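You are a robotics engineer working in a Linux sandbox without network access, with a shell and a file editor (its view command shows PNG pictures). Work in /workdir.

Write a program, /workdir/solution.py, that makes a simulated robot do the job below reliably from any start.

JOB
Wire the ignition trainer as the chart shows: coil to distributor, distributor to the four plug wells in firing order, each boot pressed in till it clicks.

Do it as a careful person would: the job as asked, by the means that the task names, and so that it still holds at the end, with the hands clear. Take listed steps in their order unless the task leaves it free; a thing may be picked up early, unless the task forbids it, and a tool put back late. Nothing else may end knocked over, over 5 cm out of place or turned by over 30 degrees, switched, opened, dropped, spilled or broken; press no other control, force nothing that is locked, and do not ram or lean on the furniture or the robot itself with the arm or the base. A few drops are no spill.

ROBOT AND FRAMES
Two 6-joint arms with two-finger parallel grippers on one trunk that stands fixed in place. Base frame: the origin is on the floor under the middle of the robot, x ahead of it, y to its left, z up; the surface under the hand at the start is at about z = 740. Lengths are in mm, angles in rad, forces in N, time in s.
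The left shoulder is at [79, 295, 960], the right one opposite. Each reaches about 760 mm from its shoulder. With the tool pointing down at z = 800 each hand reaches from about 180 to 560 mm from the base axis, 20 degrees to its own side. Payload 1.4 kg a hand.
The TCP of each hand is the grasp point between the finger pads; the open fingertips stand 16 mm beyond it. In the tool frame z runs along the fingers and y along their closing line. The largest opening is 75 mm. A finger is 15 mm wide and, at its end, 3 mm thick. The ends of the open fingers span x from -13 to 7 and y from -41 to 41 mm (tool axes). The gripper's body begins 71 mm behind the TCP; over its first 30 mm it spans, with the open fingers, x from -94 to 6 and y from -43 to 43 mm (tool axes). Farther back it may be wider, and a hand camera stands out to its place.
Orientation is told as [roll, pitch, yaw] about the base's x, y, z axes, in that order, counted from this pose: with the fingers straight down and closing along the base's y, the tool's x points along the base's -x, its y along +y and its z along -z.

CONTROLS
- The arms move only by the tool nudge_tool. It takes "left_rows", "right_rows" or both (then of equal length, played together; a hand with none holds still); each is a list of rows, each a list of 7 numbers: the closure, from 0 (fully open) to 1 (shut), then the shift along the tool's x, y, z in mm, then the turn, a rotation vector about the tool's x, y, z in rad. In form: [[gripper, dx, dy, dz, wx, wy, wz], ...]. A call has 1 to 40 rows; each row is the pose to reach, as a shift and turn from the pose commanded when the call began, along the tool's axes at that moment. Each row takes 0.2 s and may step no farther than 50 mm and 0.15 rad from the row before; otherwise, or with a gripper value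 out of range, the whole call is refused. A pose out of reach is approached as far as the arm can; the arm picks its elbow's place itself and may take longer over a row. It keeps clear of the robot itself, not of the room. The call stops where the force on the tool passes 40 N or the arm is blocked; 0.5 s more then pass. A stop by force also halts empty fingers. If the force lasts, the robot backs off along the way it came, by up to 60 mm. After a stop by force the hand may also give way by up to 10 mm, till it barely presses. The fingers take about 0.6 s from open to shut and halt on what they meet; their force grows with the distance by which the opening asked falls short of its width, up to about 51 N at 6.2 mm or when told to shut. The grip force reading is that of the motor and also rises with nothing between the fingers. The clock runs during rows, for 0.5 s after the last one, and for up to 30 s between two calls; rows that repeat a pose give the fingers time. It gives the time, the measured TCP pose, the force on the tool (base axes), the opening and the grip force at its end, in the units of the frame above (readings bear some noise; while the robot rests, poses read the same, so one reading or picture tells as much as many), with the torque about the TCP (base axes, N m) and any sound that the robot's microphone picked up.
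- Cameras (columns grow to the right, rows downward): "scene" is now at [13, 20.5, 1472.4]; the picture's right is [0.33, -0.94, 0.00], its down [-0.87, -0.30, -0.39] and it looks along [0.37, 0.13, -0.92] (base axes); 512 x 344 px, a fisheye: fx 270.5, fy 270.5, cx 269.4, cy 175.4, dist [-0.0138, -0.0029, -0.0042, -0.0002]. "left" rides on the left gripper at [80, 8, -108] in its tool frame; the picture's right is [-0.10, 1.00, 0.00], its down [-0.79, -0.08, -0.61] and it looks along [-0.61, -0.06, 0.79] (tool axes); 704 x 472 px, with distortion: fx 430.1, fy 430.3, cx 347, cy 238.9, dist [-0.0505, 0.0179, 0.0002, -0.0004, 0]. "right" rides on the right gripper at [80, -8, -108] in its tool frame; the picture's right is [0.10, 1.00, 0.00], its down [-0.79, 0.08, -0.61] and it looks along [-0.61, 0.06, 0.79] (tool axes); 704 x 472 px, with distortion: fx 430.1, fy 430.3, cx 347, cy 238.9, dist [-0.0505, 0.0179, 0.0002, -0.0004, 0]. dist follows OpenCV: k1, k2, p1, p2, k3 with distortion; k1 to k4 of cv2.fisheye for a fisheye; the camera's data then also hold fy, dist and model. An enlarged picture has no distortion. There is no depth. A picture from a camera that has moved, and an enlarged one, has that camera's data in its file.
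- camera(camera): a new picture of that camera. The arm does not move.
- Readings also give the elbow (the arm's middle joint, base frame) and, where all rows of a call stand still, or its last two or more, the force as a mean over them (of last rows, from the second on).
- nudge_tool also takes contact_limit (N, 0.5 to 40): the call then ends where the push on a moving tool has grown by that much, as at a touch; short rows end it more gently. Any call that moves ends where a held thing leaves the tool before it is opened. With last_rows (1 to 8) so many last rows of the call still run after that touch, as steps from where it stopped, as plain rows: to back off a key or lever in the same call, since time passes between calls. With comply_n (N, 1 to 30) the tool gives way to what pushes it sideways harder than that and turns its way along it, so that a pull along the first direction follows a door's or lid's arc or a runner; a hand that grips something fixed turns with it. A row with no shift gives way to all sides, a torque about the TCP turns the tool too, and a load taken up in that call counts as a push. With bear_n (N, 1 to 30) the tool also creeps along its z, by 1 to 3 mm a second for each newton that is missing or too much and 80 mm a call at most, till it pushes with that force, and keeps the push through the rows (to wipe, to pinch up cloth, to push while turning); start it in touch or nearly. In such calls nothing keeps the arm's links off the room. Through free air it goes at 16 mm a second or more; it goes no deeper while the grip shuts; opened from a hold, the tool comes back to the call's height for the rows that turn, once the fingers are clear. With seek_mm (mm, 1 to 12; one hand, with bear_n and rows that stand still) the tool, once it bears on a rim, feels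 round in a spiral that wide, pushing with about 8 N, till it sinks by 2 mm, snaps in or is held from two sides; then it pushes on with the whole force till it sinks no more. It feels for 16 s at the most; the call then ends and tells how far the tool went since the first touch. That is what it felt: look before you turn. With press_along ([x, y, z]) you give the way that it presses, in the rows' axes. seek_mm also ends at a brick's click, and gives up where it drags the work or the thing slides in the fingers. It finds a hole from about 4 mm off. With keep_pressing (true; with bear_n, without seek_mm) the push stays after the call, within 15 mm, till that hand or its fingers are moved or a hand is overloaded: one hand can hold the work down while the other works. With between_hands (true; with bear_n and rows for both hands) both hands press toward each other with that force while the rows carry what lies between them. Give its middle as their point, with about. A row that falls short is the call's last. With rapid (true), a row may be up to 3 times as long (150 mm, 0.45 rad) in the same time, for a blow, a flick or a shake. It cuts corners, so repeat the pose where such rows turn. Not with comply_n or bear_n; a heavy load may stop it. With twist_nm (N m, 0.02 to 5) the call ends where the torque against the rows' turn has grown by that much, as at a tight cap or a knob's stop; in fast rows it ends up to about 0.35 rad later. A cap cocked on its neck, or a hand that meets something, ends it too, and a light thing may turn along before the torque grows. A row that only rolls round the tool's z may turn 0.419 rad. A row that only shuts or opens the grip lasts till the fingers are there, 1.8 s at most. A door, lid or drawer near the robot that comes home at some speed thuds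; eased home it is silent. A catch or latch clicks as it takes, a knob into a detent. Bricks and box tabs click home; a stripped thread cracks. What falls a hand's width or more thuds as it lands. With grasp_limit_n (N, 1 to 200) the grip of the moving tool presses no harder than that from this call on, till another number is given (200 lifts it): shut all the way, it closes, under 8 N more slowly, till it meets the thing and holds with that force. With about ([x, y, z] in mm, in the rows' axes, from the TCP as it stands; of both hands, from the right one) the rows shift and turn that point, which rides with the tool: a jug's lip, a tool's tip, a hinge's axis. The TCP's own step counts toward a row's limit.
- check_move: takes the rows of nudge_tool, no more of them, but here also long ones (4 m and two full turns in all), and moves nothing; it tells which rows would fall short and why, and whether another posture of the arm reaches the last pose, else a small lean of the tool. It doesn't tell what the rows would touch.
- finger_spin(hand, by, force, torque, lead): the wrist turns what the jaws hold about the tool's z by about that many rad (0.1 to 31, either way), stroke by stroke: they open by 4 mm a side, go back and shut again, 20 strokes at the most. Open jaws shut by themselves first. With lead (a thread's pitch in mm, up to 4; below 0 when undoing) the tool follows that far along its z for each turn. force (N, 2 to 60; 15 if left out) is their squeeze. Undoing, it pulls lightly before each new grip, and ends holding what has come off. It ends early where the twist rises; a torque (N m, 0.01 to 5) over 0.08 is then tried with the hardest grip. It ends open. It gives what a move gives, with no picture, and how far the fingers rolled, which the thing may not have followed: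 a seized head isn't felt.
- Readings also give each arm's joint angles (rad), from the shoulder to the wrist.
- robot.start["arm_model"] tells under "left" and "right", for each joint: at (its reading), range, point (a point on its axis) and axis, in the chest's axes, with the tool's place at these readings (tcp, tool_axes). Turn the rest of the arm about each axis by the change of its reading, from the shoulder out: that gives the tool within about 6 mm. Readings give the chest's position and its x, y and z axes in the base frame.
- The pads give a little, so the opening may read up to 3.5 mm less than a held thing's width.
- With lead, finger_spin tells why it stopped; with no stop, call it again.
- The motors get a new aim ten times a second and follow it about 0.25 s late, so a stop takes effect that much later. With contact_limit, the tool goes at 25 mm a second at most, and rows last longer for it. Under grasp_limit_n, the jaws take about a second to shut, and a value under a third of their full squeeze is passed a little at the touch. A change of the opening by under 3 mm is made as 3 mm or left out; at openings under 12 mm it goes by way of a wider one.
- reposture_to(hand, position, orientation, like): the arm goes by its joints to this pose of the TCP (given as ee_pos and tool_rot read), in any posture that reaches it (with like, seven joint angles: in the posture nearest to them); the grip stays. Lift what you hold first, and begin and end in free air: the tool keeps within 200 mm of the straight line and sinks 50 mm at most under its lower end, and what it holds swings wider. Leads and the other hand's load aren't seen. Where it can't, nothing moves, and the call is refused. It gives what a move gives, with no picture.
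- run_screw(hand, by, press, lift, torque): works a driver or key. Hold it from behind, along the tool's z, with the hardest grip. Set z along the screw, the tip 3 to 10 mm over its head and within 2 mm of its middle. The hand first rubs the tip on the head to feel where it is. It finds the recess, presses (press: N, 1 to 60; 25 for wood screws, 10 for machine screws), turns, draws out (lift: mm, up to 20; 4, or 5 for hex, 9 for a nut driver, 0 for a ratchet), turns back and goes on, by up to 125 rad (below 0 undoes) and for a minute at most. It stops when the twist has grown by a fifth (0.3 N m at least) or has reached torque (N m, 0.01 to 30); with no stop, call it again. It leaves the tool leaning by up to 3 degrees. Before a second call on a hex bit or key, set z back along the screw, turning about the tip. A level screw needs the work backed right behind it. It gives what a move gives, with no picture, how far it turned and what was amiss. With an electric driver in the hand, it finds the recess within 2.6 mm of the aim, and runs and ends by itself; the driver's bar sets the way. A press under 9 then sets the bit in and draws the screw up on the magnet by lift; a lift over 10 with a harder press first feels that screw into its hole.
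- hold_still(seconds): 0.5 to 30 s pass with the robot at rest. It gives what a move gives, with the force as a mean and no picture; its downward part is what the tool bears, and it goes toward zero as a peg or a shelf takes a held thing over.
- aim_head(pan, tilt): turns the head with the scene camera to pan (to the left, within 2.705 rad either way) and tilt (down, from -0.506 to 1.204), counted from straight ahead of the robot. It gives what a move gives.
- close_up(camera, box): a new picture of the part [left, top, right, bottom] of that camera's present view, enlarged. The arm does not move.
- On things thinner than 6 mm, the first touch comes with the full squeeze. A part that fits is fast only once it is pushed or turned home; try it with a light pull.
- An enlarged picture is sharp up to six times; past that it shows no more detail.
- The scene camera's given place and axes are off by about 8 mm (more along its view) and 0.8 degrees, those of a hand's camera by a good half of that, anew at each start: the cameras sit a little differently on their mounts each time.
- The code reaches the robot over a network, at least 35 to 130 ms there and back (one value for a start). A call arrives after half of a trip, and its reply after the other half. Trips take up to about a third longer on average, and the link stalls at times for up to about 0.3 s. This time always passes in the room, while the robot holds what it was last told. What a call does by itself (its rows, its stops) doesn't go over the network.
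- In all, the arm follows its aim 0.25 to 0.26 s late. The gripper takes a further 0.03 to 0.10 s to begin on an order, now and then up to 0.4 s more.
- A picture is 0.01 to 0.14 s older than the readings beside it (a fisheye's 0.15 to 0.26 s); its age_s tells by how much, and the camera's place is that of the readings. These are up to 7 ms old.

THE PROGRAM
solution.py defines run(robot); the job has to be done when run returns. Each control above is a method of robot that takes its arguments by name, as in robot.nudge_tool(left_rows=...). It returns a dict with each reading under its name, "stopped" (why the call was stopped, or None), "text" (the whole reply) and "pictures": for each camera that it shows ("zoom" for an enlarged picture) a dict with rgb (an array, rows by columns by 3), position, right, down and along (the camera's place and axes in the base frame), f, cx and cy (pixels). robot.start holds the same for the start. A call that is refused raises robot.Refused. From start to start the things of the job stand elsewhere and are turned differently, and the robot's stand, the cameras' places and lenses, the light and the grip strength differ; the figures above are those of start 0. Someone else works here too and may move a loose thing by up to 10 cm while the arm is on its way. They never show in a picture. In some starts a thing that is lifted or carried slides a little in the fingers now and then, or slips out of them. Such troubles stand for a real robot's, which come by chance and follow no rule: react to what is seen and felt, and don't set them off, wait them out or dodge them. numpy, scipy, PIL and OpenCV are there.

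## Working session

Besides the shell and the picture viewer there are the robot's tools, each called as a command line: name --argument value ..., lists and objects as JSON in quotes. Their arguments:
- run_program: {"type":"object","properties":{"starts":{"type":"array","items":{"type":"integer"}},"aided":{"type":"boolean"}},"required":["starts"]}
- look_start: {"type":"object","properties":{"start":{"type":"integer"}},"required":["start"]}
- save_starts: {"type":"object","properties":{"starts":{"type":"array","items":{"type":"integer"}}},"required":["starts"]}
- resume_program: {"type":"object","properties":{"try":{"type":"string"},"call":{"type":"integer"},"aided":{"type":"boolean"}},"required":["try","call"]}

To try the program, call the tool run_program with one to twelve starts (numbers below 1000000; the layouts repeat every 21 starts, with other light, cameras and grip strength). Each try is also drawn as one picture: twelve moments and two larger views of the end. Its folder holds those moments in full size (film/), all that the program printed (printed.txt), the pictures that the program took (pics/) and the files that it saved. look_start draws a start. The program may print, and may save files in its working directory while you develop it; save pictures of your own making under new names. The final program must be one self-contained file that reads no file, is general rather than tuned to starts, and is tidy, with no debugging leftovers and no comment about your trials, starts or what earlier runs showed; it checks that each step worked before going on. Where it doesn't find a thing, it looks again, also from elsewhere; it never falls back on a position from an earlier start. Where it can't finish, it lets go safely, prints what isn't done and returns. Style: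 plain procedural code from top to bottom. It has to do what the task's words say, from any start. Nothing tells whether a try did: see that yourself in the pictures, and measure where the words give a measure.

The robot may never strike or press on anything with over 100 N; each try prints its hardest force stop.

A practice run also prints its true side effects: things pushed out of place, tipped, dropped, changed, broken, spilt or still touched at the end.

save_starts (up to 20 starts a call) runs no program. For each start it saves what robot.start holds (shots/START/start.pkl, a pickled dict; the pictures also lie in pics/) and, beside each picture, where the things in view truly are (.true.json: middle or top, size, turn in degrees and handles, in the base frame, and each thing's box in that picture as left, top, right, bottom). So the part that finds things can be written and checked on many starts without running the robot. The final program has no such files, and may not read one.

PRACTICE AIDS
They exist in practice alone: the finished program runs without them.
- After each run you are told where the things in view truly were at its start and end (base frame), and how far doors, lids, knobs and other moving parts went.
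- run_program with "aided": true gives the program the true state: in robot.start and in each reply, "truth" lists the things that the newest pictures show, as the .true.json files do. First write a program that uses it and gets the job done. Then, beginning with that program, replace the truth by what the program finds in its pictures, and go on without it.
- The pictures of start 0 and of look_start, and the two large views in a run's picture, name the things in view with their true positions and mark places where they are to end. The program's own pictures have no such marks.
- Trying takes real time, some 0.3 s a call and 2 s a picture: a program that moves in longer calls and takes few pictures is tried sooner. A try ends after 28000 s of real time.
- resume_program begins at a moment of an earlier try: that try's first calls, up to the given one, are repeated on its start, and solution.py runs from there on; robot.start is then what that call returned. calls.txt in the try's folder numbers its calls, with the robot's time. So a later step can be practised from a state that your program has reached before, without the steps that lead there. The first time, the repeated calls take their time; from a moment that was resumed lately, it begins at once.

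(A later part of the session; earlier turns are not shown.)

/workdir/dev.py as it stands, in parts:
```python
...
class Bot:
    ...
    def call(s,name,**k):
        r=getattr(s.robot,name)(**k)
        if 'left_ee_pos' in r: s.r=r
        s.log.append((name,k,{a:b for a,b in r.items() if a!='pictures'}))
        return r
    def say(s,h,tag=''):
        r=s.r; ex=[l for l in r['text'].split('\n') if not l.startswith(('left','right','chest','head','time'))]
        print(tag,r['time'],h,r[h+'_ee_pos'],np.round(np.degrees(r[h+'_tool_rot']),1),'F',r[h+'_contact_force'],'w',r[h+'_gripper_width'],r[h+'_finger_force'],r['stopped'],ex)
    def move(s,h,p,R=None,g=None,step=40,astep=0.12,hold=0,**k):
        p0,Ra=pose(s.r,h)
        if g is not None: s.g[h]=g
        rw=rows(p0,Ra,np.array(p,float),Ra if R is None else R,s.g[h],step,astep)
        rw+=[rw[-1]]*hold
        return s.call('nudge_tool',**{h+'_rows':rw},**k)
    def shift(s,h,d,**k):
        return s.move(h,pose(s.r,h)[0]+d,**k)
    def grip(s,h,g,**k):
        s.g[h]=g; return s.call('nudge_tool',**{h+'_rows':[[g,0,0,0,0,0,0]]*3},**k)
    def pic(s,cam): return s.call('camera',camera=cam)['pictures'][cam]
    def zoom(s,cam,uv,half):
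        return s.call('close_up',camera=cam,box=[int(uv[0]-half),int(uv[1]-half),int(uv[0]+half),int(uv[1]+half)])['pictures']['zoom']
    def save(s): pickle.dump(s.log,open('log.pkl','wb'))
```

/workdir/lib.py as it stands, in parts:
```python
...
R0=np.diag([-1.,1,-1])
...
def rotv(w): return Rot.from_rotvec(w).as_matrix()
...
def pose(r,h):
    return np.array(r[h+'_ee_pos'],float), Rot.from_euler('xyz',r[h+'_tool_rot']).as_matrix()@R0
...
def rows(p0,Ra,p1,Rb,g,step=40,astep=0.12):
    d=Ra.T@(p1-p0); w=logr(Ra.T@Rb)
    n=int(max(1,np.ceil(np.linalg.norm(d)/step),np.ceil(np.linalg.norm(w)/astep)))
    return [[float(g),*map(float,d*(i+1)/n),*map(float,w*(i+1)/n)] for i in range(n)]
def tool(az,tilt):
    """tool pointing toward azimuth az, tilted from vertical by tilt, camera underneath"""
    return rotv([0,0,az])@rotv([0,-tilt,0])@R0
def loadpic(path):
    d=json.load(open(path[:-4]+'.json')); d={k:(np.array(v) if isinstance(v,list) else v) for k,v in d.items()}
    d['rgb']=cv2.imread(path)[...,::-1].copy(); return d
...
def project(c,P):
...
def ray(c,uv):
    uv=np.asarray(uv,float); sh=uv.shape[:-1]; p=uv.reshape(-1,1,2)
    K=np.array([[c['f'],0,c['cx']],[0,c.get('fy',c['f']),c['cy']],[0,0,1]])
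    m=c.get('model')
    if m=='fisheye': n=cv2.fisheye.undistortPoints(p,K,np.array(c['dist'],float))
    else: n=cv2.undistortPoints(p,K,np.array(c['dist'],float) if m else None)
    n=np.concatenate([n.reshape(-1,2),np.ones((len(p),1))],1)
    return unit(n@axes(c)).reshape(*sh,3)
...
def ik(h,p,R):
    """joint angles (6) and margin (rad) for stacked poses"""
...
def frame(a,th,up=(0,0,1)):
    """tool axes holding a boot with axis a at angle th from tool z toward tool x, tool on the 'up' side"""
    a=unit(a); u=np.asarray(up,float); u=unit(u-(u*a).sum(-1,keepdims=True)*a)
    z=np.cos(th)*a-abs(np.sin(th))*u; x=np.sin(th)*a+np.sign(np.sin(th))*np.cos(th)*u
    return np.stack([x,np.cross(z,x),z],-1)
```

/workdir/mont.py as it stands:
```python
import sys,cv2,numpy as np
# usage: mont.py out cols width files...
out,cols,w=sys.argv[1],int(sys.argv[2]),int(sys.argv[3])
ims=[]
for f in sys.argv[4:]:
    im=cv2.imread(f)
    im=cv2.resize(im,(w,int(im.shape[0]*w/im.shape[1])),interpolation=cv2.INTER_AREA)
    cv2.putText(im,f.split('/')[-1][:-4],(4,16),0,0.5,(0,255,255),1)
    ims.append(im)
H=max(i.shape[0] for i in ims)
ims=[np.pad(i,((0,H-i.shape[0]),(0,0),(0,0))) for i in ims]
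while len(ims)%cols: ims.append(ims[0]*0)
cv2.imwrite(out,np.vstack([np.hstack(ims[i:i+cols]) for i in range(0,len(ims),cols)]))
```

run_program --starts '[1]' --aided true

```text
start 1: the program ran to its end; ended at 21 s after 23 calls; force stops 0; side effects: none; picture: runs/004_start1/film.png
truly, at the start (base frame, mm): blue coil lead middle [386.0, 318.0, 745.0]; short boot middle [382.0, 466.0, 749.0], turned 2.0 degrees; short boot middle [389.0, 171.0, 749.0], turned -179.0 degrees; shortest red lead middle [375.0, -79.0, 745.0]; short boot middle [368.0, 89.0, 749.0], turned 4.0 degrees; long boot middle [384.0, -257.0, 749.0], turned -177.0 degrees; short red lead middle [342.0, 118.0, 745.0]; short boot middle [346.0, 330.0, 749.0], turned 5.0 degrees; long boot middle [337.0, -105.0, 749.0], turned 152.0 degrees; long red lead middle [308.0, 80.0, 744.0]; short boot middle [308.0, 353.0, 749.0], turned 2.0 degrees; long boot middle [308.0, -203.0, 749.0], turned 180.0 degrees; longest red lead middle [261.0, 176.0, 744.0]; short boot middle [273.0, 498.0, 749.0], turned 98.0 degrees; long boot middle [248.0, -157.0, 749.0], turned -2.0 degrees
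truly, at the end (base frame, mm): short boot middle [389.0, 171.0, 749.0], turned -179.0 degrees; shortest red lead middle [375.0, -79.0, 745.0]; short boot middle [368.0, 89.0, 749.0], turned 4.0 degrees; long boot middle [384.0, -257.0, 749.0], turned -177.0 degrees; short red lead middle [342.0, 118.0, 745.0]; long boot middle [337.0, -105.0, 749.0], turned 152.0 degrees; long red lead middle [308.0, 80.0, 744.0]; short boot middle [308.0, 353.0, 749.0], turned 2.0 degrees; long boot middle [308.0, -203.0, 749.0], turned 180.0 degrees; longest red lead middle [261.0, 176.0, 744.0]; short boot middle [273.0, 498.0, 749.0], turned 98.0 degrees; long boot middle [248.0, -157.0, 749.0], turned -2.0 degrees; wiring chart middle [765.0, -2.0, 873.0], turned -102.0 degrees
 9.1 left [397.4, 303.3, 932.2] [ -0.1 -17.1 -28. ] F [0.7, -0.1, 0.5] w 74.9 0.1 None []
 10.7 left [431.7, 119.1, 931.8] [ -0.2 -12.3 -18. ] F [-7.1, 3.2, -2.7] w 74.9 0.2 None []
 12.7 left [419.9, 228.2, 876.2] [ -0.1 -50.2 -16.7] F [4.0, 0.3, 0.9] w 74.9 0.0 None []
(array([ 0.41158522,  0.2907169 ,  2.38051956, -1.10044013,  0.41158522,
       -2.26871645]), np.float64(-0.2097164511763614))
(array([ 0.3435731 ,  0.33694593,  2.01957738, -0.78572698,  0.3435731 ,
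        0.8728762 ]), np.float64(0.30857310182676245))
 19.8 left [396.0, 4.4, 1050.2] [  91.6   30.  -173.9] F [-6.0, 1.2, 2.6] w 18.3 0.0 None []
(array([ 0.34825211,  0.47167054,  2.12779997, -1.02867418,  0.34825211,
        2.44446886]), np.float64(-0.3854688560032251))
 20.8 left [396.9, 4.8, 1051.4] [  93.9   33.1 -173.1] F [-2.9, 0.5, 1.6] w 18.3 0.1 None []
```

```bash
cd /workdir; ls runs/004_start1/pics/*.png | xargs -n1 basename | tr '\n' ' '; P=runs/004_start1/pics; python3 mont.py v/m.png 3 560 $P/010_left.png $P/012_left.png $P/014_left.png $P/018_zoom.png $P/019_zoom.png $P/020_left.png
```

```text
000_left.png 000_right.png 000_scene.png 005_scene.png 006_zoom.png 007_zoom.png 008_zoom.png 010_left.png 012_left.png 015_left.png 019_scene.png 020_zoom.png 021_zoom.png 022_left.png 024_scene.png 025_zoom.png 026_zoom.png [ WARN:0@0.035] global loadsave.cpp:275 findDecoder imread_('runs/004_start1/pics/014_left.png'): can't open/read file: check file path/integrity
Traceback (most recent call last):
  File "/workdir/mont.py", line 7, in <module>
    im=cv2.resize(im,(w,int(im.shape[0]*w/im.shape[1])),interpolation=cv2.INTER_AREA)
                            ^^^^^^^^
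AttributeError: 'NoneType' object has no attribute 'shape'
```

```bash
cd /workdir; P=runs/004_start1/pics; python3 mont.py v/m.png 3 560 $P/010_left.png $P/012_left.png $P/015_left.png $P/020_zoom.png $P/021_zoom.png $P/022_left.png
```

```text
(no output)
```

View /workdir/v/m.png

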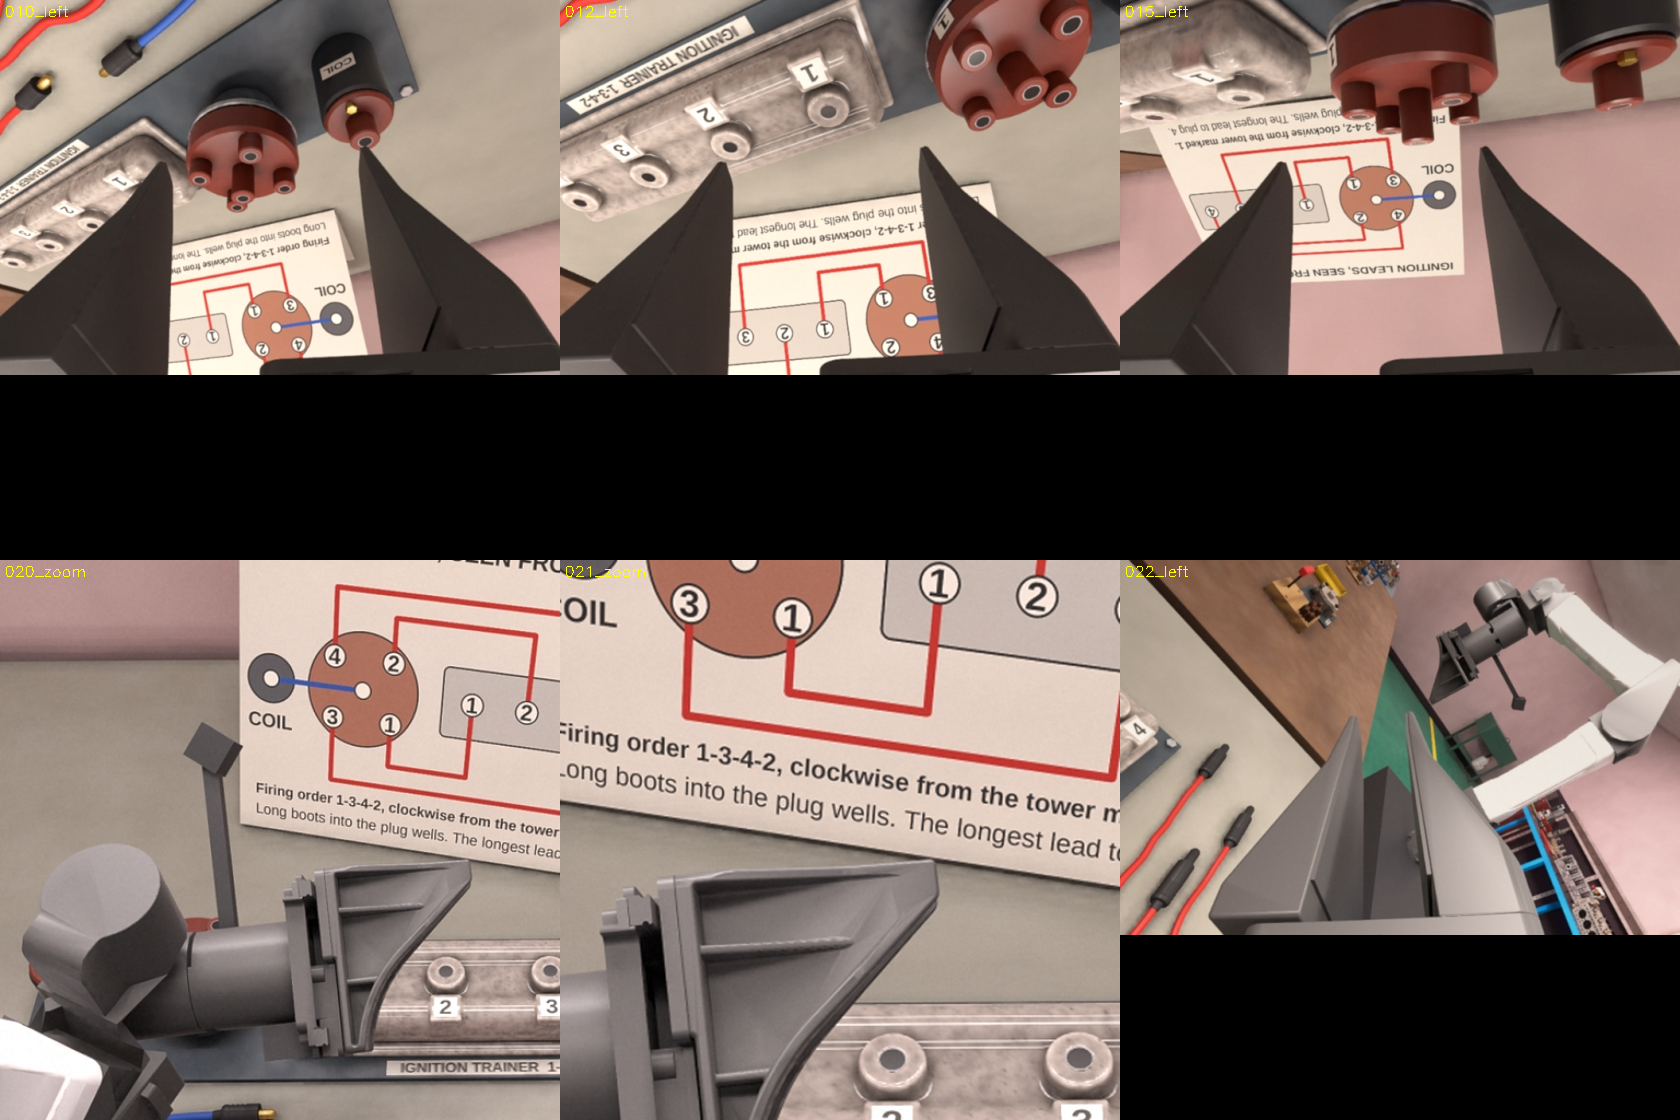

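```bash
cd /workdir; cat > ba.py <<'E'
from lib import *
from scipy.optimize import least_squares
A='runs/003_start0/pics/';B='runs/004_start1/pics/';k=704/560
obs=[(A+'007_zoom.png',0,1,dict(T4=(44,215),T2=(95,215),C=(63,227),T3=(37,254),T1=(90,254),W1=(181,248),W2=(260,248),W3=(338,247),W4=(416,247),FR=(448,226),NR=(467,317))),
(A+'009_zoom.png',0,1,dict(K=(172,61),T4=(264,42),T2=(320,42),C=(285,57),T3=(256,89),T1=(313,89),W1=(427,85),NL=(146,166))),
(A+'010_zoom.png',0,1,dict(W3=(64,89),W4=(148,88),FR=(182,62),NR=(205,160))),
(B+'010_left.png',1,k,dict(K=(366,141),T3=(250,155),T1=(201,179),C=(243,197),T4=(284,188),T2=(237,207),W2=(93,224),W3=(48,244),NL=(406,90))),
(B+'012_left.png',2,k,dict(W1=(268,110),W2=(171,146),W3=(89,175),W4=(20,201),T1=(416,57),T2=(422,121),C=(472,92),T4=(501,94),T3=(511,23))),
(B+'015_left.png',3,k,dict(W1=(122,98),W2=(37,117),T1=(238,113),T3=(333,102),C=(298,140),K=(499,105))),]
obs[3][3]['FL']=obs[3][3].pop('NL')
boots=[(A+'007_zoom.png',(164,364),(331,65,749)),(A+'007_zoom.png',(257,357),(338,-33,749)),(A+'007_zoom.png',(431,392),(298,-220,749)),(A+'009_zoom.png',(76,281),(275,355,749)),(A+'009_zoom.png',(174,314),(246,262,749)),(A+'010_zoom.png',(312,191),(350,-378,749)),(A+'010_zoom.png',(216,333),(212,-251,749)),(A+'010_zoom.png',(251,285),(255,-293,749))]
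pics={o[0]:loadpic(o[0]) for o in obs}
def model(x):
    ky,kz,d,tz,cz,w1,dw,wz,bx,yl,yr=x
    return dict(K=(0,ky,kz),C=(0,0,cz),T1=(-d,-d,tz),T3=(-d,d,tz),T4=(d,d,tz),T2=(d,-d,tz),**{f'W{i+1}':(0,w1-i*dw,wz) for i in range(4)},FR=(bx,yr,752),NR=(-bx,yr,752),NL=(-bx,yl,752),FL=(bx,yl,752))
def cam(c,e):
    c=dict(c);Q=rotv(e[3:]);c['position']=c['position']+e[:3]
    for k in('right','down','along'):c[k]=Q@c[k]
    return c
def res(x):
    M=model(x[:11]);E=x[17:].reshape(4,6);out=[]
    for f,ci,k,pts in obs:
        t=x[11:14] if ci==0 else x[14:17]
        P=np.array([M[n] for n in pts])@rotv([0,0,t[2]]).T+[t[0],t[1],0]
        out+=list((project(cam(pics[f],E[ci]),P)-np.array(list(pts.values()))*k).ravel())
    for f,uv,P in boots: out+=list((project(cam(pics[f],E[0]),P)-uv)*0.7)
    out+=list(E[0]/([6]*3+[.012]*3))+list((E[1:]/([10]*3+[.06]*3)).ravel())
    return np.array(out)
x=np.r_[90,850,21,850,860,-120,75,800,55,130,-400,460,150,0,520,220,0,np.zeros(24)]
r=least_squares(res,x);print(np.round(r.x[:17],2));print(np.round(r.x[17:].reshape(4,6)*[1,1,1,57,57,57],1));print(np.round(r.fun[:90],1))
print(np.round(np.sqrt(np.diag(np.linalg.inv(r.jac.T@r.jac)))[:11],1))
E
python3 ba.py
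```

```text
[ 1.0503e+02  8.4363e+02  2.5420e+01  8.3543e+02  8.4937e+02 -1.2522e+02
  8.7090e+01  8.0242e+02  6.0300e+01  1.4442e+02 -4.4612e+02  4.4343e+02
  1.7224e+02 -0.0000e+00  4.8946e+02  2.2152e+02 -3.0000e-02]
[[ -0.5   0.8   8.4   0.2  -0.2  -0.1]
 [  0.5  -0.1  -6.2   1.4  -0.9   0.7]
 [ -4.2  -1.5 -11.6   1.4  -2.4   0.1]
 [  3.7   1.5  -1.7  -0.2  -0.9   0.4]]
[ 0.9 -0.4 -4.1 -0.6 -0.4  0.2  1.   0.6 -4.1  0.4  1.2  1.3 -0.   1.
 -0.2  1.7 -0.4  1.4 -0.5  0.8  0.4  0.3 -0.3 -0.1  1.3  0.1 -0.1 -0.1
  1.4  0.   1.3  0.4  0.9  0.2  0.9 -1.9 -0.5 -0.   0.2 -2.9  0.3 -2.3
  0.8  0.4 -0.7  0.2 -0.2  0.2  1.4  0.3 -2.1 -0.1  0.3  0.2  1.  -0.7
 -0.4 -0.9 -1.  -0.   1.2  0.4 -0.1  0.6  0.9 -0.1 -0.3 -0.7 -0.   0.8
  0.2  0.3 -0.1 -0.3 -0.9 -0.9 -1.3 -1.1  0.3  1.9  1.2  0.2  0.8 -0.4
 -0.6 -0.7  0.8  2.5 -0.9 -2.5]
[0.7 1.3 0.2 1.1 1.1 0.6 0.4 1.2 0.6 1.1 1.3]
```

```bash
cd /workdir; P=runs/004_start1/pics; python3 mont.py v/m.png 3 512 $P/006_zoom.png $P/007_zoom.png $P/008_zoom.png; cat $P/006_zoom.json
```

```text
{"position": [32.8, -0.1, 1487.8], "right": [-0.0012, -1.0, 0.0], "down": [-0.8133, 0.0009, -0.5818], "along": [0.5818, -0.0007, -0.8133], "f": 1506.5, "cx": 654.1, "cy": 221.7, "age_s": 0.199}
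```

View /workdir/v/m.png

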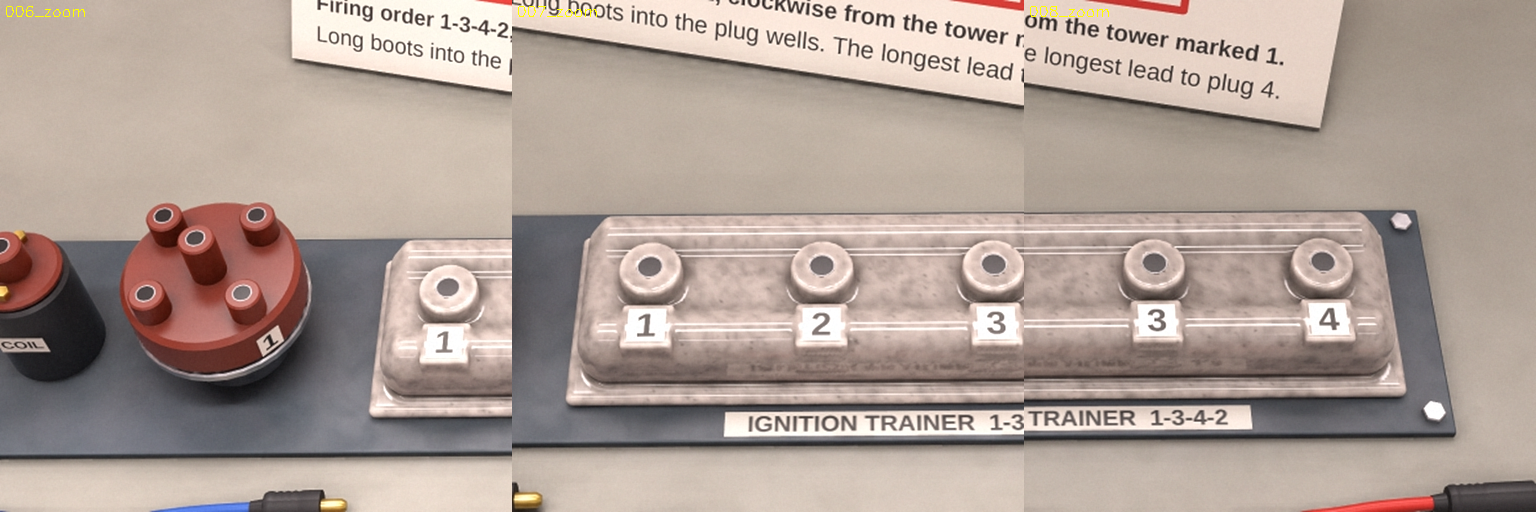

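```bash
cd /workdir; cat >> dev.py <<'E'
def boots(r):
    T=r['truth']; T=T['things'] if isinstance(T,dict) else T
    return [t for t in T if 'boot' in t['name']]
def nearest(r,p):
    return min(boots(r),key=lambda t:np.linalg.norm(np.array(t['centre'])-p))
E
cat > solution.py <<'E'
import sys; sys.path.insert(0,'/workdir')
from dev import *
def run(robot):
    b=Bot(robot); h='left'
    b.move('right',[200,-520,1000],tool(-0.3,0))
    b.call('aim_head',pan=0.3,tilt=0.95)
    a=np.array([0,1.,0]); R=frame(a,np.radians(60)); p=np.array([382,458,749.])-R[:,2]*6
    print(ik(h,p,R))
    b.move(h,p+[0,0,120],R,g=0.5); b.say(h); b.pic(h)
    b.move(h,p+[0,0,45],R); b.say(h); b.pic(h)
    b.move(h,p+[0,0,20],R); b.say(h); b.pic(h)
    b.move(h,p+[0,0,-15],R,contact_limit=8,step=5); b.say(h,'down'); b.pic(h)
    c=b.pic('scene'); b.zoom('scene',project(c,p),42)
    b.grip(h,1); b.say(h,'grip'); b.pic(h); 
    b.shift(h,[0,0,60]); b.say(h,'up'); b.pic(h); print(nearest(b.r,pose(b.r,h)[0]))
    R=tool(0.1,np.radians(60)); p=np.array([492,326.5,844+60]); print(ik(h,p,R))
    b.move(h,[430,380,900],R); b.say(h,'turned'); b.pic(h); print(nearest(b.r,pose(b.r,h)[0]))
    b.move(h,p,R); b.say(h,'over'); b.pic(h); print(nearest(b.r,pose(b.r,h)[0]))
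    c=b.pic('scene'); b.zoom('scene',project(c,p-[40,0,40]),70); print(b.r.get('truth'))
    b.save()
E
```

```text
(no output)
```

run_program --starts '[1]' --aided true

```text
start 1: the program ran to its end; ended at 20 s after 22 calls; force stops 0; side effects: ig coil a is still touched; ig coil lead is still touched; picture: runs/005_start1/film.png
truly, at the start (base frame, mm): blue coil lead middle [386.0, 318.0, 745.0]; short boot middle [382.0, 466.0, 749.0], turned 2.0 degrees; short boot middle [389.0, 171.0, 749.0], turned -179.0 degrees; shortest red lead middle [375.0, -79.0, 745.0]; short boot middle [368.0, 89.0, 749.0], turned 4.0 degrees; long boot middle [384.0, -257.0, 749.0], turned -177.0 degrees; short red lead middle [342.0, 118.0, 745.0]; short boot middle [346.0, 330.0, 749.0], turned 5.0 degrees; long boot middle [337.0, -105.0, 749.0], turned 152.0 degrees; long red lead middle [308.0, 80.0, 744.0]; short boot middle [308.0, 353.0, 749.0], turned 2.0 degrees; long boot middle [308.0, -203.0, 749.0], turned 180.0 degrees; longest red lead middle [261.0, 176.0, 744.0]; short boot middle [273.0, 498.0, 749.0], turned 98.0 degrees; long boot middle [248.0, -157.0, 749.0], turned -2.0 degrees
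truly, at the end (base frame, mm): blue coil lead middle [538.0, 262.0, 979.0]; short boot middle [495.0, 329.0, 898.0], turned 23.0 degrees; short boot middle [605.0, 147.0, 953.0], turned -145.0 degrees; shortest red lead middle [375.0, -79.0, 745.0]; short boot middle [368.0, 89.0, 749.0], turned 4.0 degrees; long boot middle [384.0, -257.0, 749.0], turned -177.0 degrees; short red lead middle [342.0, 118.0, 745.0]; short boot middle [347.0, 331.0, 749.0], turned 6.0 degrees; long boot middle [337.0, -105.0, 749.0], turned 177.0 degrees; long red lead middle [308.0, 80.0, 744.0]; short boot middle [308.0, 353.0, 749.0], turned 2.0 degrees; long boot middle [308.0, -203.0, 749.0], turned 180.0 degrees; longest red lead middle [261.0, 176.0, 744.0]; short boot middle [273.0, 498.0, 749.0], turned 98.0 degrees; long boot middle [248.0, -157.0, 749.0], turned -2.0 degrees; wiring chart middle [765.0, -2.0, 873.0], turned -102.0 degrees
: 3, 'foot_top_z': [876.0, 920.0]}
[{'name': 'blue coil lead', 'centre': [538.0, 262.0, 978.0], 'corners': [[493.0, 328.0, 925.0], [592.0, 168.0, 962.0], [592.0, 168.0, 962.0], [493.0, 328.0, 925.0]], 'top_z': 999.0}, {'name': 'short boot', 'centre': [495.0, 329.0, 898.0], 'size': [18.0, 18.0, 43.0], 'yaw': 23.0, 'tilt': 3, 'foot_top_z': [876.0, 920.0]}, {'name': 'short boot', 'centre': [605.0, 147.0, 949.0], 'size': [18.0, 18.0, 43.0], 'yaw': -144.0, 'tilt': 62, 'foot_top_z': [930.0, 968.0]}, {'name': 'shortest red lead', 'centre': [375.0, -79.0, 745.0], 'corners': [[369.0, 61.0, 749.0], [382.0, -219.0, 749.0], [382.0, -219.0, 749.0], [369.0, 61.0, 749.0]], 'top_z': 749.0}, {'name': 'short boot', 'centre': [368.0, 89.0, 749.0], 'size': [18.0, 18.0, 43.0], 'yaw': 4.0, 'tilt': 90, 'foot_top_z': [740.0, 758.0]}, {'name': 'long boot', 'centre':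 [384.0, -257.0, 749.0], 'size': [18.0, 18.0, 64.0], 'yaw': -177.0, 'tilt': 90, 'foot_top_z': [740.0, 758.0]}, {'name': 'short red lead', 'centre': [342.0, 118.0, 745.0], 'corners': [[338.0, -67.0, 749.0], [338.0, -67.0, 749.0], [346.0, 303.0, 749.0], [346.0, 303.0, 749.0]], 'top_z': 749.0}, {'name': 'short boot', 'centre': [347.0, 331.0, 749.0], 'size': [18.0, 18.0, 43.0], 'yaw': 6.0, 'tilt': 90, 'foot_top_z': [740.0, 758.0]}, {'name': 'long boot', 'centre': [337.0, -105.0, 749.0], 'size': [18.0, 18.0, 64.0], 'yaw': 177.0, 'tilt': 90, 'foot_top_z': [740.0, 758.0]}, {'name': 'long red lead', 'centre': [308.0, 80.0, 744.0], 'corners': [[308.0, 325.0, 749.0], [308.0, -165.0, 749.0], [308.0, -165.0, 749.0], [308.0, 325.0, 749.0]], 'top_z': 749.0}, {'name': 'short boot', 'centre': [308.0, 353.0, 749.0], 'size': [18.0, 18.0, 43.0], 'yaw': 2.0, 'tilt': 90, 'foot_top_z': [740.0, 758.0]}, {'name': 'long boot', 'centre': [308.0, -203.0, 749.0], 'size': [18.0, 18.0, 64.0], 'yaw': 180.0, 'tilt': 90, 'foot_top_z': [740.0, 758.0]}, {'name': 'longest red lead', 'centre': [261.0, 176.0, 744.0], 'corners': [[250.0, -119.0, 749.0], [250.0, -119.0, 749.0], [272.0, 470.0, 749.0], [272.0, 470.0, 749.0]], 'top_z': 749.0}, {'name': 'short boot', 'centre': [273.0, 498.0, 749.0], 'size': [18.0, 18.0, 43.0], 'yaw': 98.0, 'tilt': 90, 'foot_top_z': [740.0, 758.0]}, {'name': 'long boot', 'centre': [248.0, -157.0, 749.0], 'size': [18.0, 18.0, 64.0], 'yaw': -2.0, 'tilt': 90, 'foot_top_z': [740.0, 758.0]}, {'name': 'wiring chart', 'centre': [765.0, -2.0, 873.0], 'size': [420.0, 193.0, 265.0], 'yaw': -102.0, 'tilt': 0, 'foot_top_z': [740.0, 1005.0]}]
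```

```bash
cd /workdir; R=runs/005_start1; cut -c1-250 $R/printed.txt; python3 mont.py v/m.png 4 440 $(ls $R/pics/*.png | grep -v -e 000_ -e scene)
```

```text
(array([-0.10441663,  0.68363484,  2.14476247,  0.25309234,  2.09125343,
       -1.69122084]), np.float64(0.36777916212299555))
 7.6 left [384.4, 452.0, 877.4] [  1.   29.5 -89.7] F [0.5, -0.7, 1.5] w 37.8 0.1 None []
 8.6 left [383.6, 455.9, 799.7] [ -0.1  29.9 -90.2] F [-0.6, -1.0, 2.1] w 37.8 0.1 None []
 9.4 left [380.0, 456.1, 773.0] [ -0.4  29.9 -90.2] F [0.8, 0.0, 2.5] w 37.8 0.0 None []
down 11.5 left [378.4, 455.9, 752.2] [ -1.1  30.8 -90.7] F [0.4, -0.9, 1.0] w 37.8 0.0 stopped in row 7 (left hand): the force on the tool changed by as much as was asked; the commanded pose now lies on the row's line, as far along as the tool got ["
grip 13.0 left [378.5, 456.5, 752.4] [ -0.9  30.9 -90.4] F [0.8, -0.4, -0.1] w 10.1 57.5 None []
up 14.0 left [373.0, 457.4, 806.0] [ -1.5  30.8 -90.5] F [1.2, -0.6, -3.1] w 10.1 58.2 None []
{'name': 'short boot', 'centre': [372.0, 468.0, 802.0], 'size': [18.0, 18.0, 43.0], 'yaw': 2.0, 'tilt': 90, 'foot_top_z': [791.0, 813.0]}
(array([-0.04606785,  0.12032562,  2.37674742, -0.40204766,  1.61749727,
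        0.0269857 ]), np.float64(0.6772525799698417))
turned 18.4 left [431.2, 381.2, 900.7] [ -0.4 -59.    5.9] F [3.3, 2.3, -2.7] w 10.1 57.6 None []
{'name': 'short boot', 'centre': [437.0, 382.0, 888.0], 'size': [18.0, 18.0, 43.0], 'yaw': 22.0, 'tilt': 1, 'foot_top_z': [867.0, 910.0]}
over 19.7 left [489.1, 327.6, 908.3] [  0.2 -60.8   5.6] F [-3.6, 0.5, 0.3] w 10.1 58.1 None []
{'name': 'short boot', 'centre': [495.0, 329.0, 898.0], 'size': [18.0, 18.0, 43.0], 'yaw': 23.0, 'tilt': 3, 'foot_top_z': [876.0, 920.0]}
[{'name': 'blue coil lead', 'centre': [538.0, 262.0, 978.0], 'corners': [[493.0, 328.0, 925.0], [592.0, 168.0, 962.0], [592.0, 168.0, 962.0], [493.0, 328.0, 925.0]], 'top_z': 999.0}, {'name': 'short boot', 'centre': [495.0, 329.0, 898.0], 'size': [18
```

View /workdir/v/m.png

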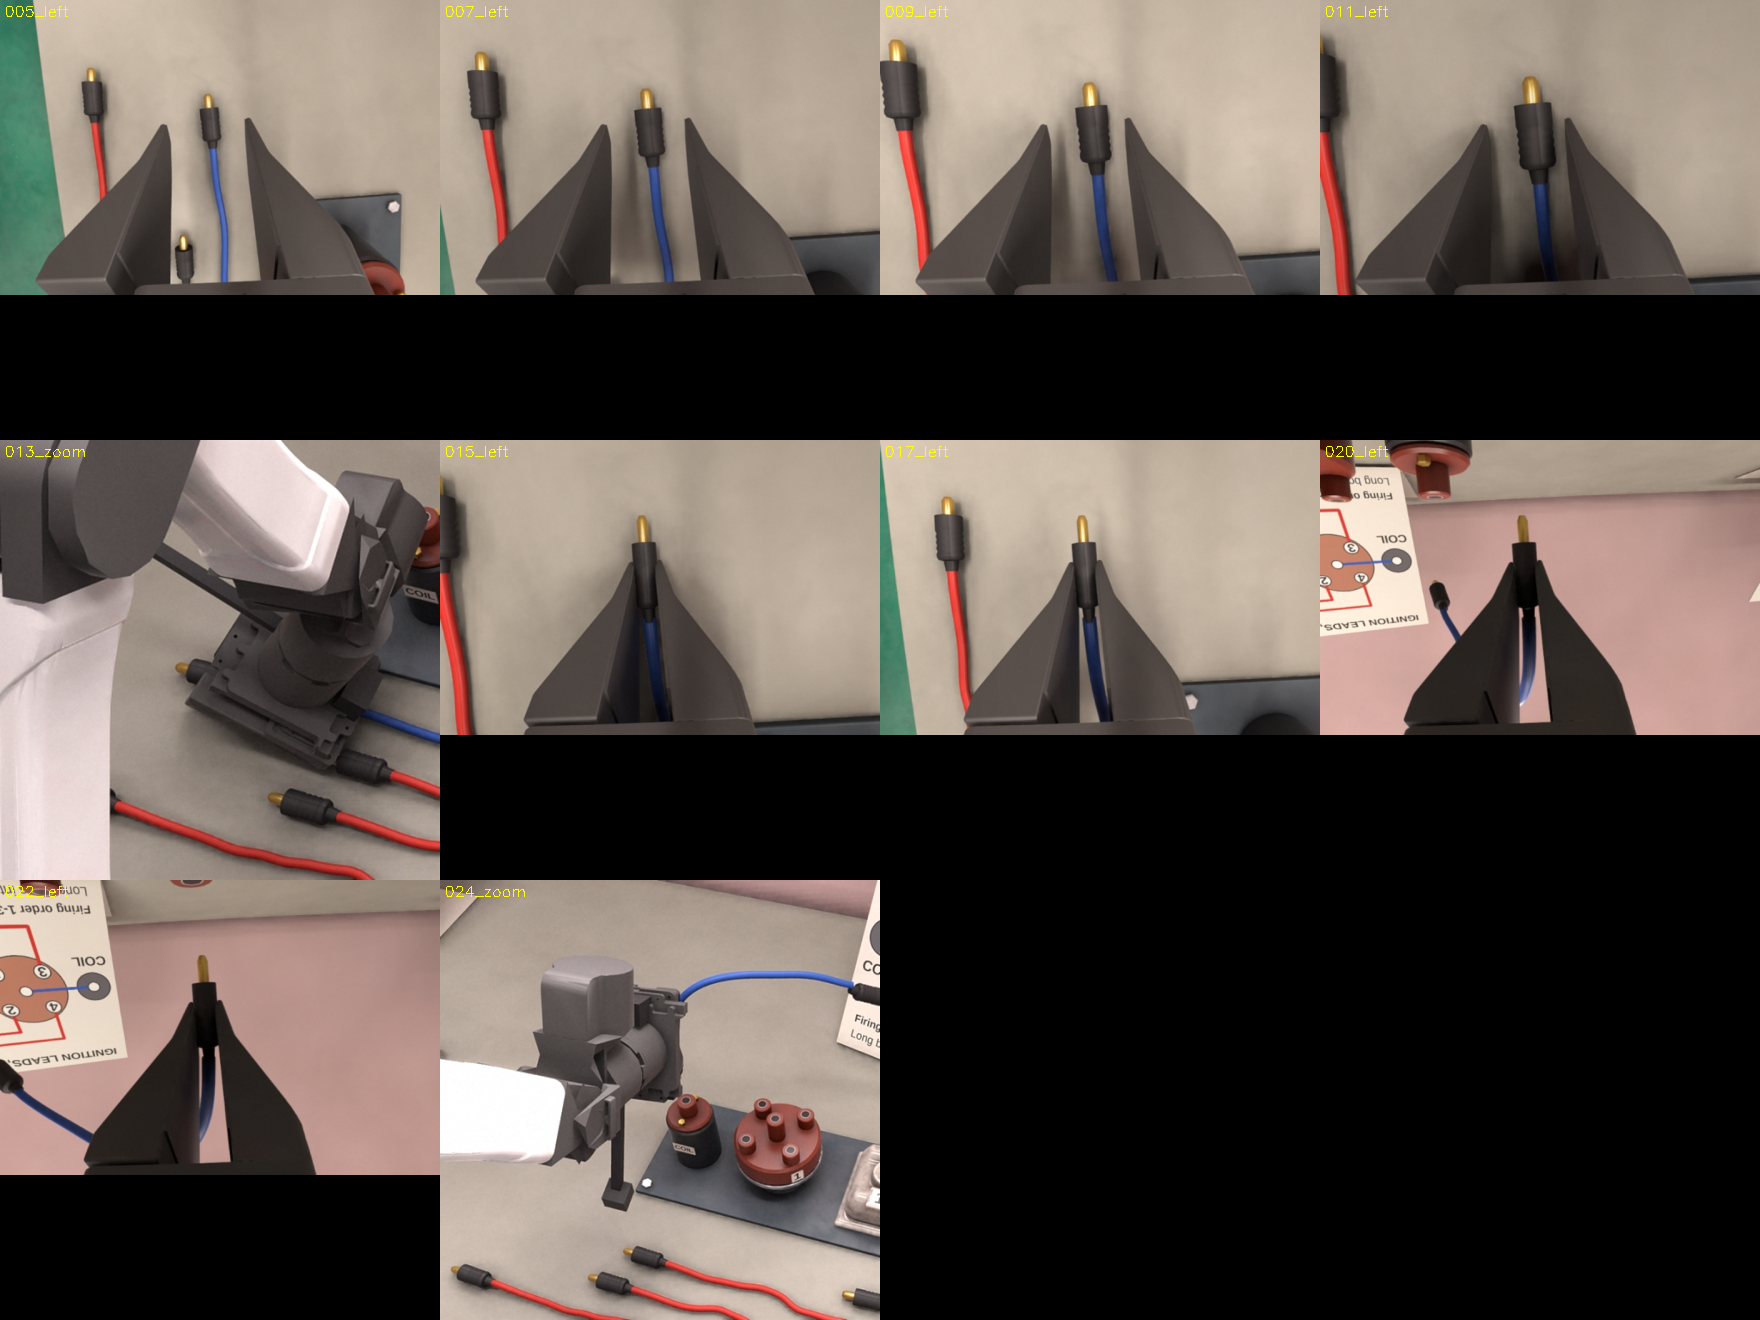

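View /workdir/runs/005_start1/film.png

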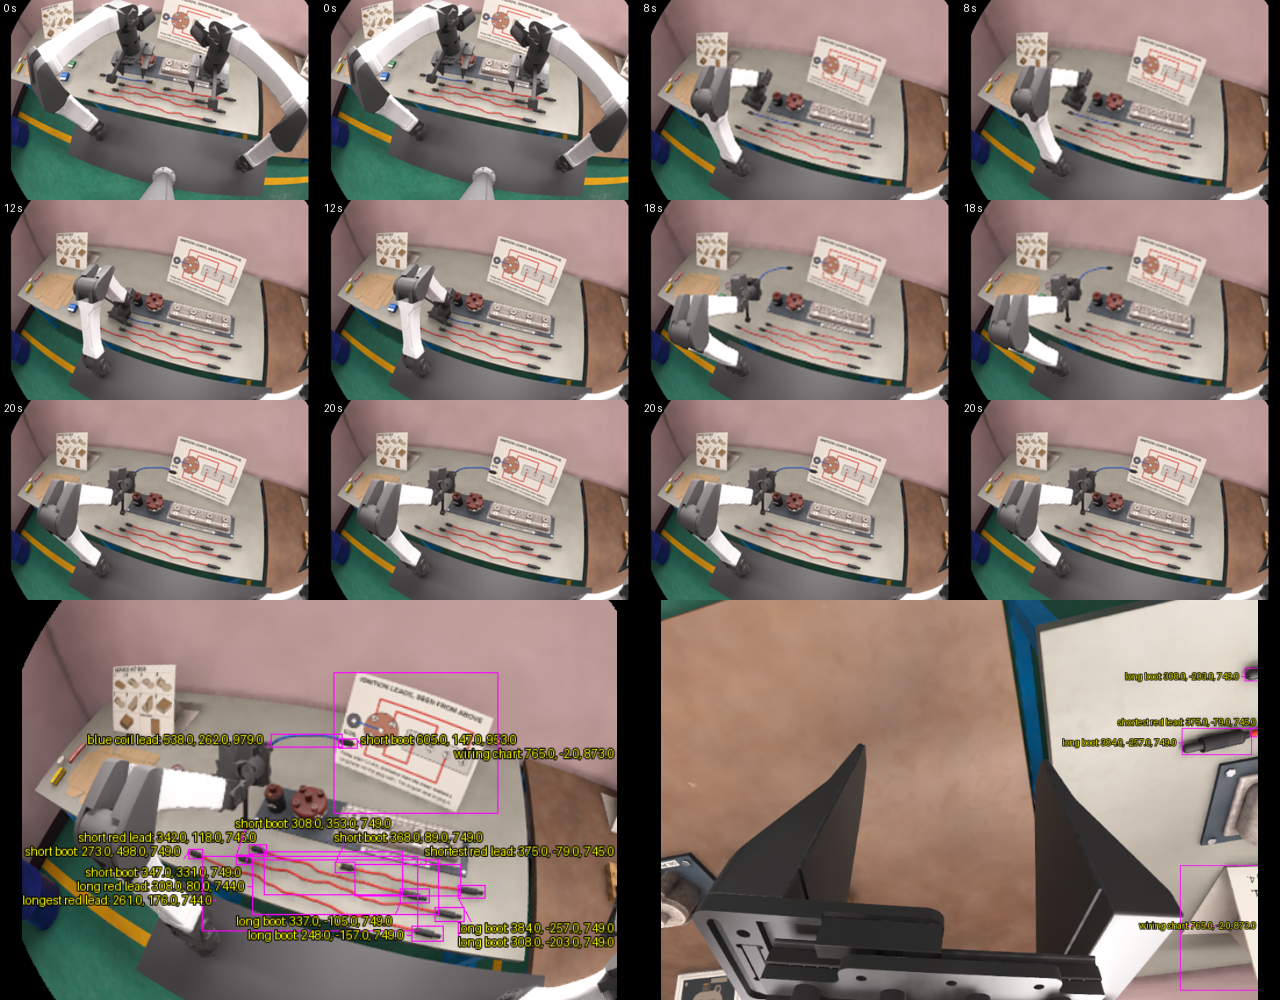

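```bash
cd /workdir; cat > solution.py <<'E'
import sys; sys.path.insert(0,'/workdir')
from dev import *
def run(robot):
    b=Bot(robot); h='left'; b.g[h]=1
    def look(tag):
        b.say(h,tag); c=b.pic(h); t=nearest(b.r,pose(b.r,h)[0]); print('   ',t['centre'],t['tilt'])
        b.zoom(h,(347,130),110)
    b.shift(h,[-2,-2,-24]); look('near')
    b.shift(h,[0,0,-40],contact_limit=6,step=4); look('touch')
    R=pose(b.r,h)[1]
    r=b.call('nudge_tool',left_rows=[[1,0,0,0,0,0,0]]*8,bear_n=15,press_along=list(R.T@[0,0,-1])); look('press')
    r=b.call('nudge_tool',left_rows=[[1,0,0,0,0,0,0]]*8,bear_n=28,seek_mm=6,press_along=list(R.T@[0,0,-1])); look('seek')
    b.grip(h,0.6); look('open')
    b.shift(h,-R[:,2]*60); look('back')
    c=b.pic('scene'); b.zoom('scene',project(c,[490,300,880]),70)
    b.save()
E
```

```text
(no output)
```

resume_program --try "runs/005_start1" --call 22 --aided true

```text
start 1: the program ran to its end; ended at 37 s after 20 calls; force stops 0; side effects: none; picture: runs/006_start1/film.png
truly, at the start (base frame, mm): blue coil lead middle [386.0, 318.0, 745.0]; short boot middle [382.0, 466.0, 749.0], turned 2.0 degrees; short boot middle [389.0, 171.0, 749.0], turned -179.0 degrees; shortest red lead middle [375.0, -79.0, 745.0]; short boot middle [368.0, 89.0, 749.0], turned 4.0 degrees; long boot middle [384.0, -257.0, 749.0], turned -177.0 degrees; short red lead middle [342.0, 118.0, 745.0]; short boot middle [346.0, 330.0, 749.0], turned 5.0 degrees; long boot middle [337.0, -105.0, 749.0], turned 152.0 degrees; long red lead middle [308.0, 80.0, 744.0]; short boot middle [308.0, 353.0, 749.0], turned 2.0 degrees; long boot middle [308.0, -203.0, 749.0], turned 180.0 degrees; longest red lead middle [261.0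, 176.0, 744.0]; short boot middle [273.0, 498.0, 749.0], turned 98.0 degrees; long boot middle [248.0, -157.0, 749.0], turned -2.0 degrees
truly, at the end (base frame, mm): blue coil lead middle [475.0, 236.0, 811.0]; short boot middle [587.0, 317.0, 781.0], turned 21.0 degrees; short boot middle [365.0, 157.0, 771.0], turned 46.0 degrees; shortest red lead middle [375.0, -79.0, 745.0]; short boot middle [368.0, 89.0, 749.0], turned 4.0 degrees; long boot middle [384.0, -257.0, 749.0], turned -177.0 degrees; short red lead middle [342.0, 118.0, 745.0]; short boot middle [347.0, 331.0, 749.0], turned 7.0 degrees; long boot middle [337.0, -105.0, 749.0], turned 176.0 degrees; long red lead middle [308.0, 80.0, 744.0]; long boot middle [308.0, -203.0, 749.0], turned 180.0 degrees; longest red lead middle [261.0, 176.0, 744.0]; short boot middle [273.0, 498.0, 749.0], turned 98.0 degrees; long boot middle [248.0, -157.0, 749.0], turned -2.0 degrees; thermostat carton middle [325.0, 735.0, 754.0], turned -84.0 degrees
near 20.6 left [493.0, 326.1, 891.2] [  0.3 -61.4   5.6] F [-0.1, 1.9, 2.0] w 12.9 59.2 None []
    [499.0, 327.0, 881.0] 3
touch 22.8 left [495.1, 326.0, 873.2] [  0.4 -62.9   5.6] F [0.5, 0.3, -1.5] w 16.4 58.0 stopped in row 8 (left hand): the force on the tool changed by as much as was asked; the commanded pose now lies on the row's line, as far along as the tool got ["stopped in row 8 (left hand): the force on the tool changed by as much as was asked; the commanded pose now lies on the row's line, as far along as the tool got"]
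    [501.0, 327.0, 864.0] 5
press 25.1 left [501.9, 325.4, 858.3] [  0.  -66.6   5.9] F [-11.1, -1.4, 13.9] w 16.4 58.8 None []
    [509.0, 327.0, 852.0] 9
seek 34.0 left [516.8, 328.1, 837.7] [ -3.7 -81.9  10.1] F [-1.5, 0.0, 12.8] w 16.4 58.5 None ['the left tool went since the first touch: [15.2, 2.2, -15.5]']
    [528.0, 329.0, 839.0] 25
open 35.5 left [517.3, 324.5, 837.9] [ -5.6 -81.9  11.3] F [-1.6, -1.6, 12.8] w 30.4 0.1 None []
    [586.0, 319.0, 782.0] 68
back 36.6 left [428.0, 320.6, 795.7] [  0.5 -63.5   5.7] F [0.8, -0.1, -4.4] w 30.4 0.0 None []
    [347.0, 331.0, 749.0] 90
```

```bash
cd /workdir; R=runs/006_start1; python3 mont.py v/m.png 5 300 $(ls $R/pics/*zoom.png | tail -7| head -5)
```

```text
(no output)
```

View /workdir/v/m.png

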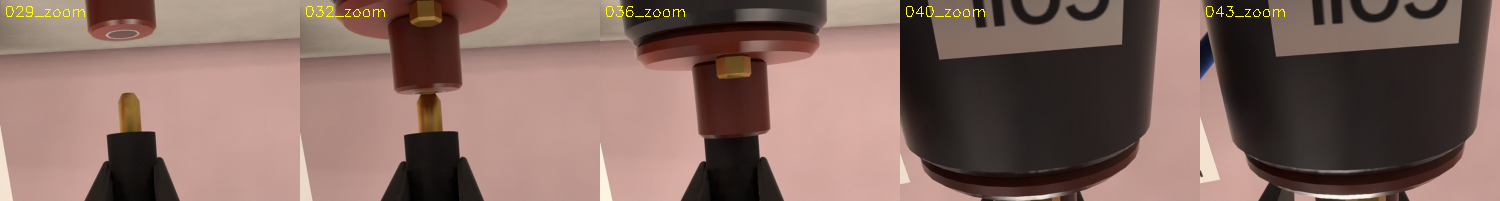

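```bash
cd /workdir
cat > solution.py <<'E'
import sys; sys.path.insert(0,'/workdir')
from dev import *
def run(robot):
    b=Bot(robot); h='left'
    b.move('right',[200,-520,1000],tool(-0.3,0))
    p=np.array([400,330,900.]); R=tool(0.1,np.radians(60))
    r=b.call('reposture_to',hand=h,position=list(p),orientation=list(Rot.from_matrix(R@R0).as_euler('xyz'))); b.say(h)
    st={'p':p,'R':R}
    def rep(tag):
        qc=ik(h,st['p'],st['R'])[0]; qm=ik(h,*pose(b.r,h))[0]; qj=np.delete(b.r[h+'_joint angles'],2)
        print(tag.ljust(14),b.r['time'],'dp',np.round(pose(b.r,h)[0]-st['p'],1),'qc',np.round(qc*1000).astype(int),'err',np.round((qj-qc)*1000).astype(int),'F',b.r[h+'_contact_force'],b.r['stopped'] or '')
    def go(d,step=40,**k):
        p1=st['p']+d; b.call('nudge_tool',left_rows=rows(st['p'],st['R'],p1,st['R'],1,step),**k); st['p']=p1; rep(str(d))
    rep('start'); b.call('hold_still',seconds=2); rep('hold'); b.call('hold_still',seconds=5); rep('hold')
    for d in ([30,0,0],[-3,0,0],[-3,0,0],[-3,0,0],[-3,0,0],[-18,0,0],[0,30,0],[0,-3,0],[0,-3,0],[0,-3,0],[0,-21,0],[0,0,30],[0,0,-5],[0,0,-5],[0,0,-5],[0,0,-15],[0,0,-30]):
        go(d)
    b.call('hold_still',seconds=2); rep('hold')
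    # press the closed fingers on the valve cover
    go([60,-260,0]); go([0,0,-60])
    for i in range(12): go([0,0,-10],step=5)
    for i in range(4): go([0,0,30],step=5)
    b.save()
E
```

```text
(no output)
```

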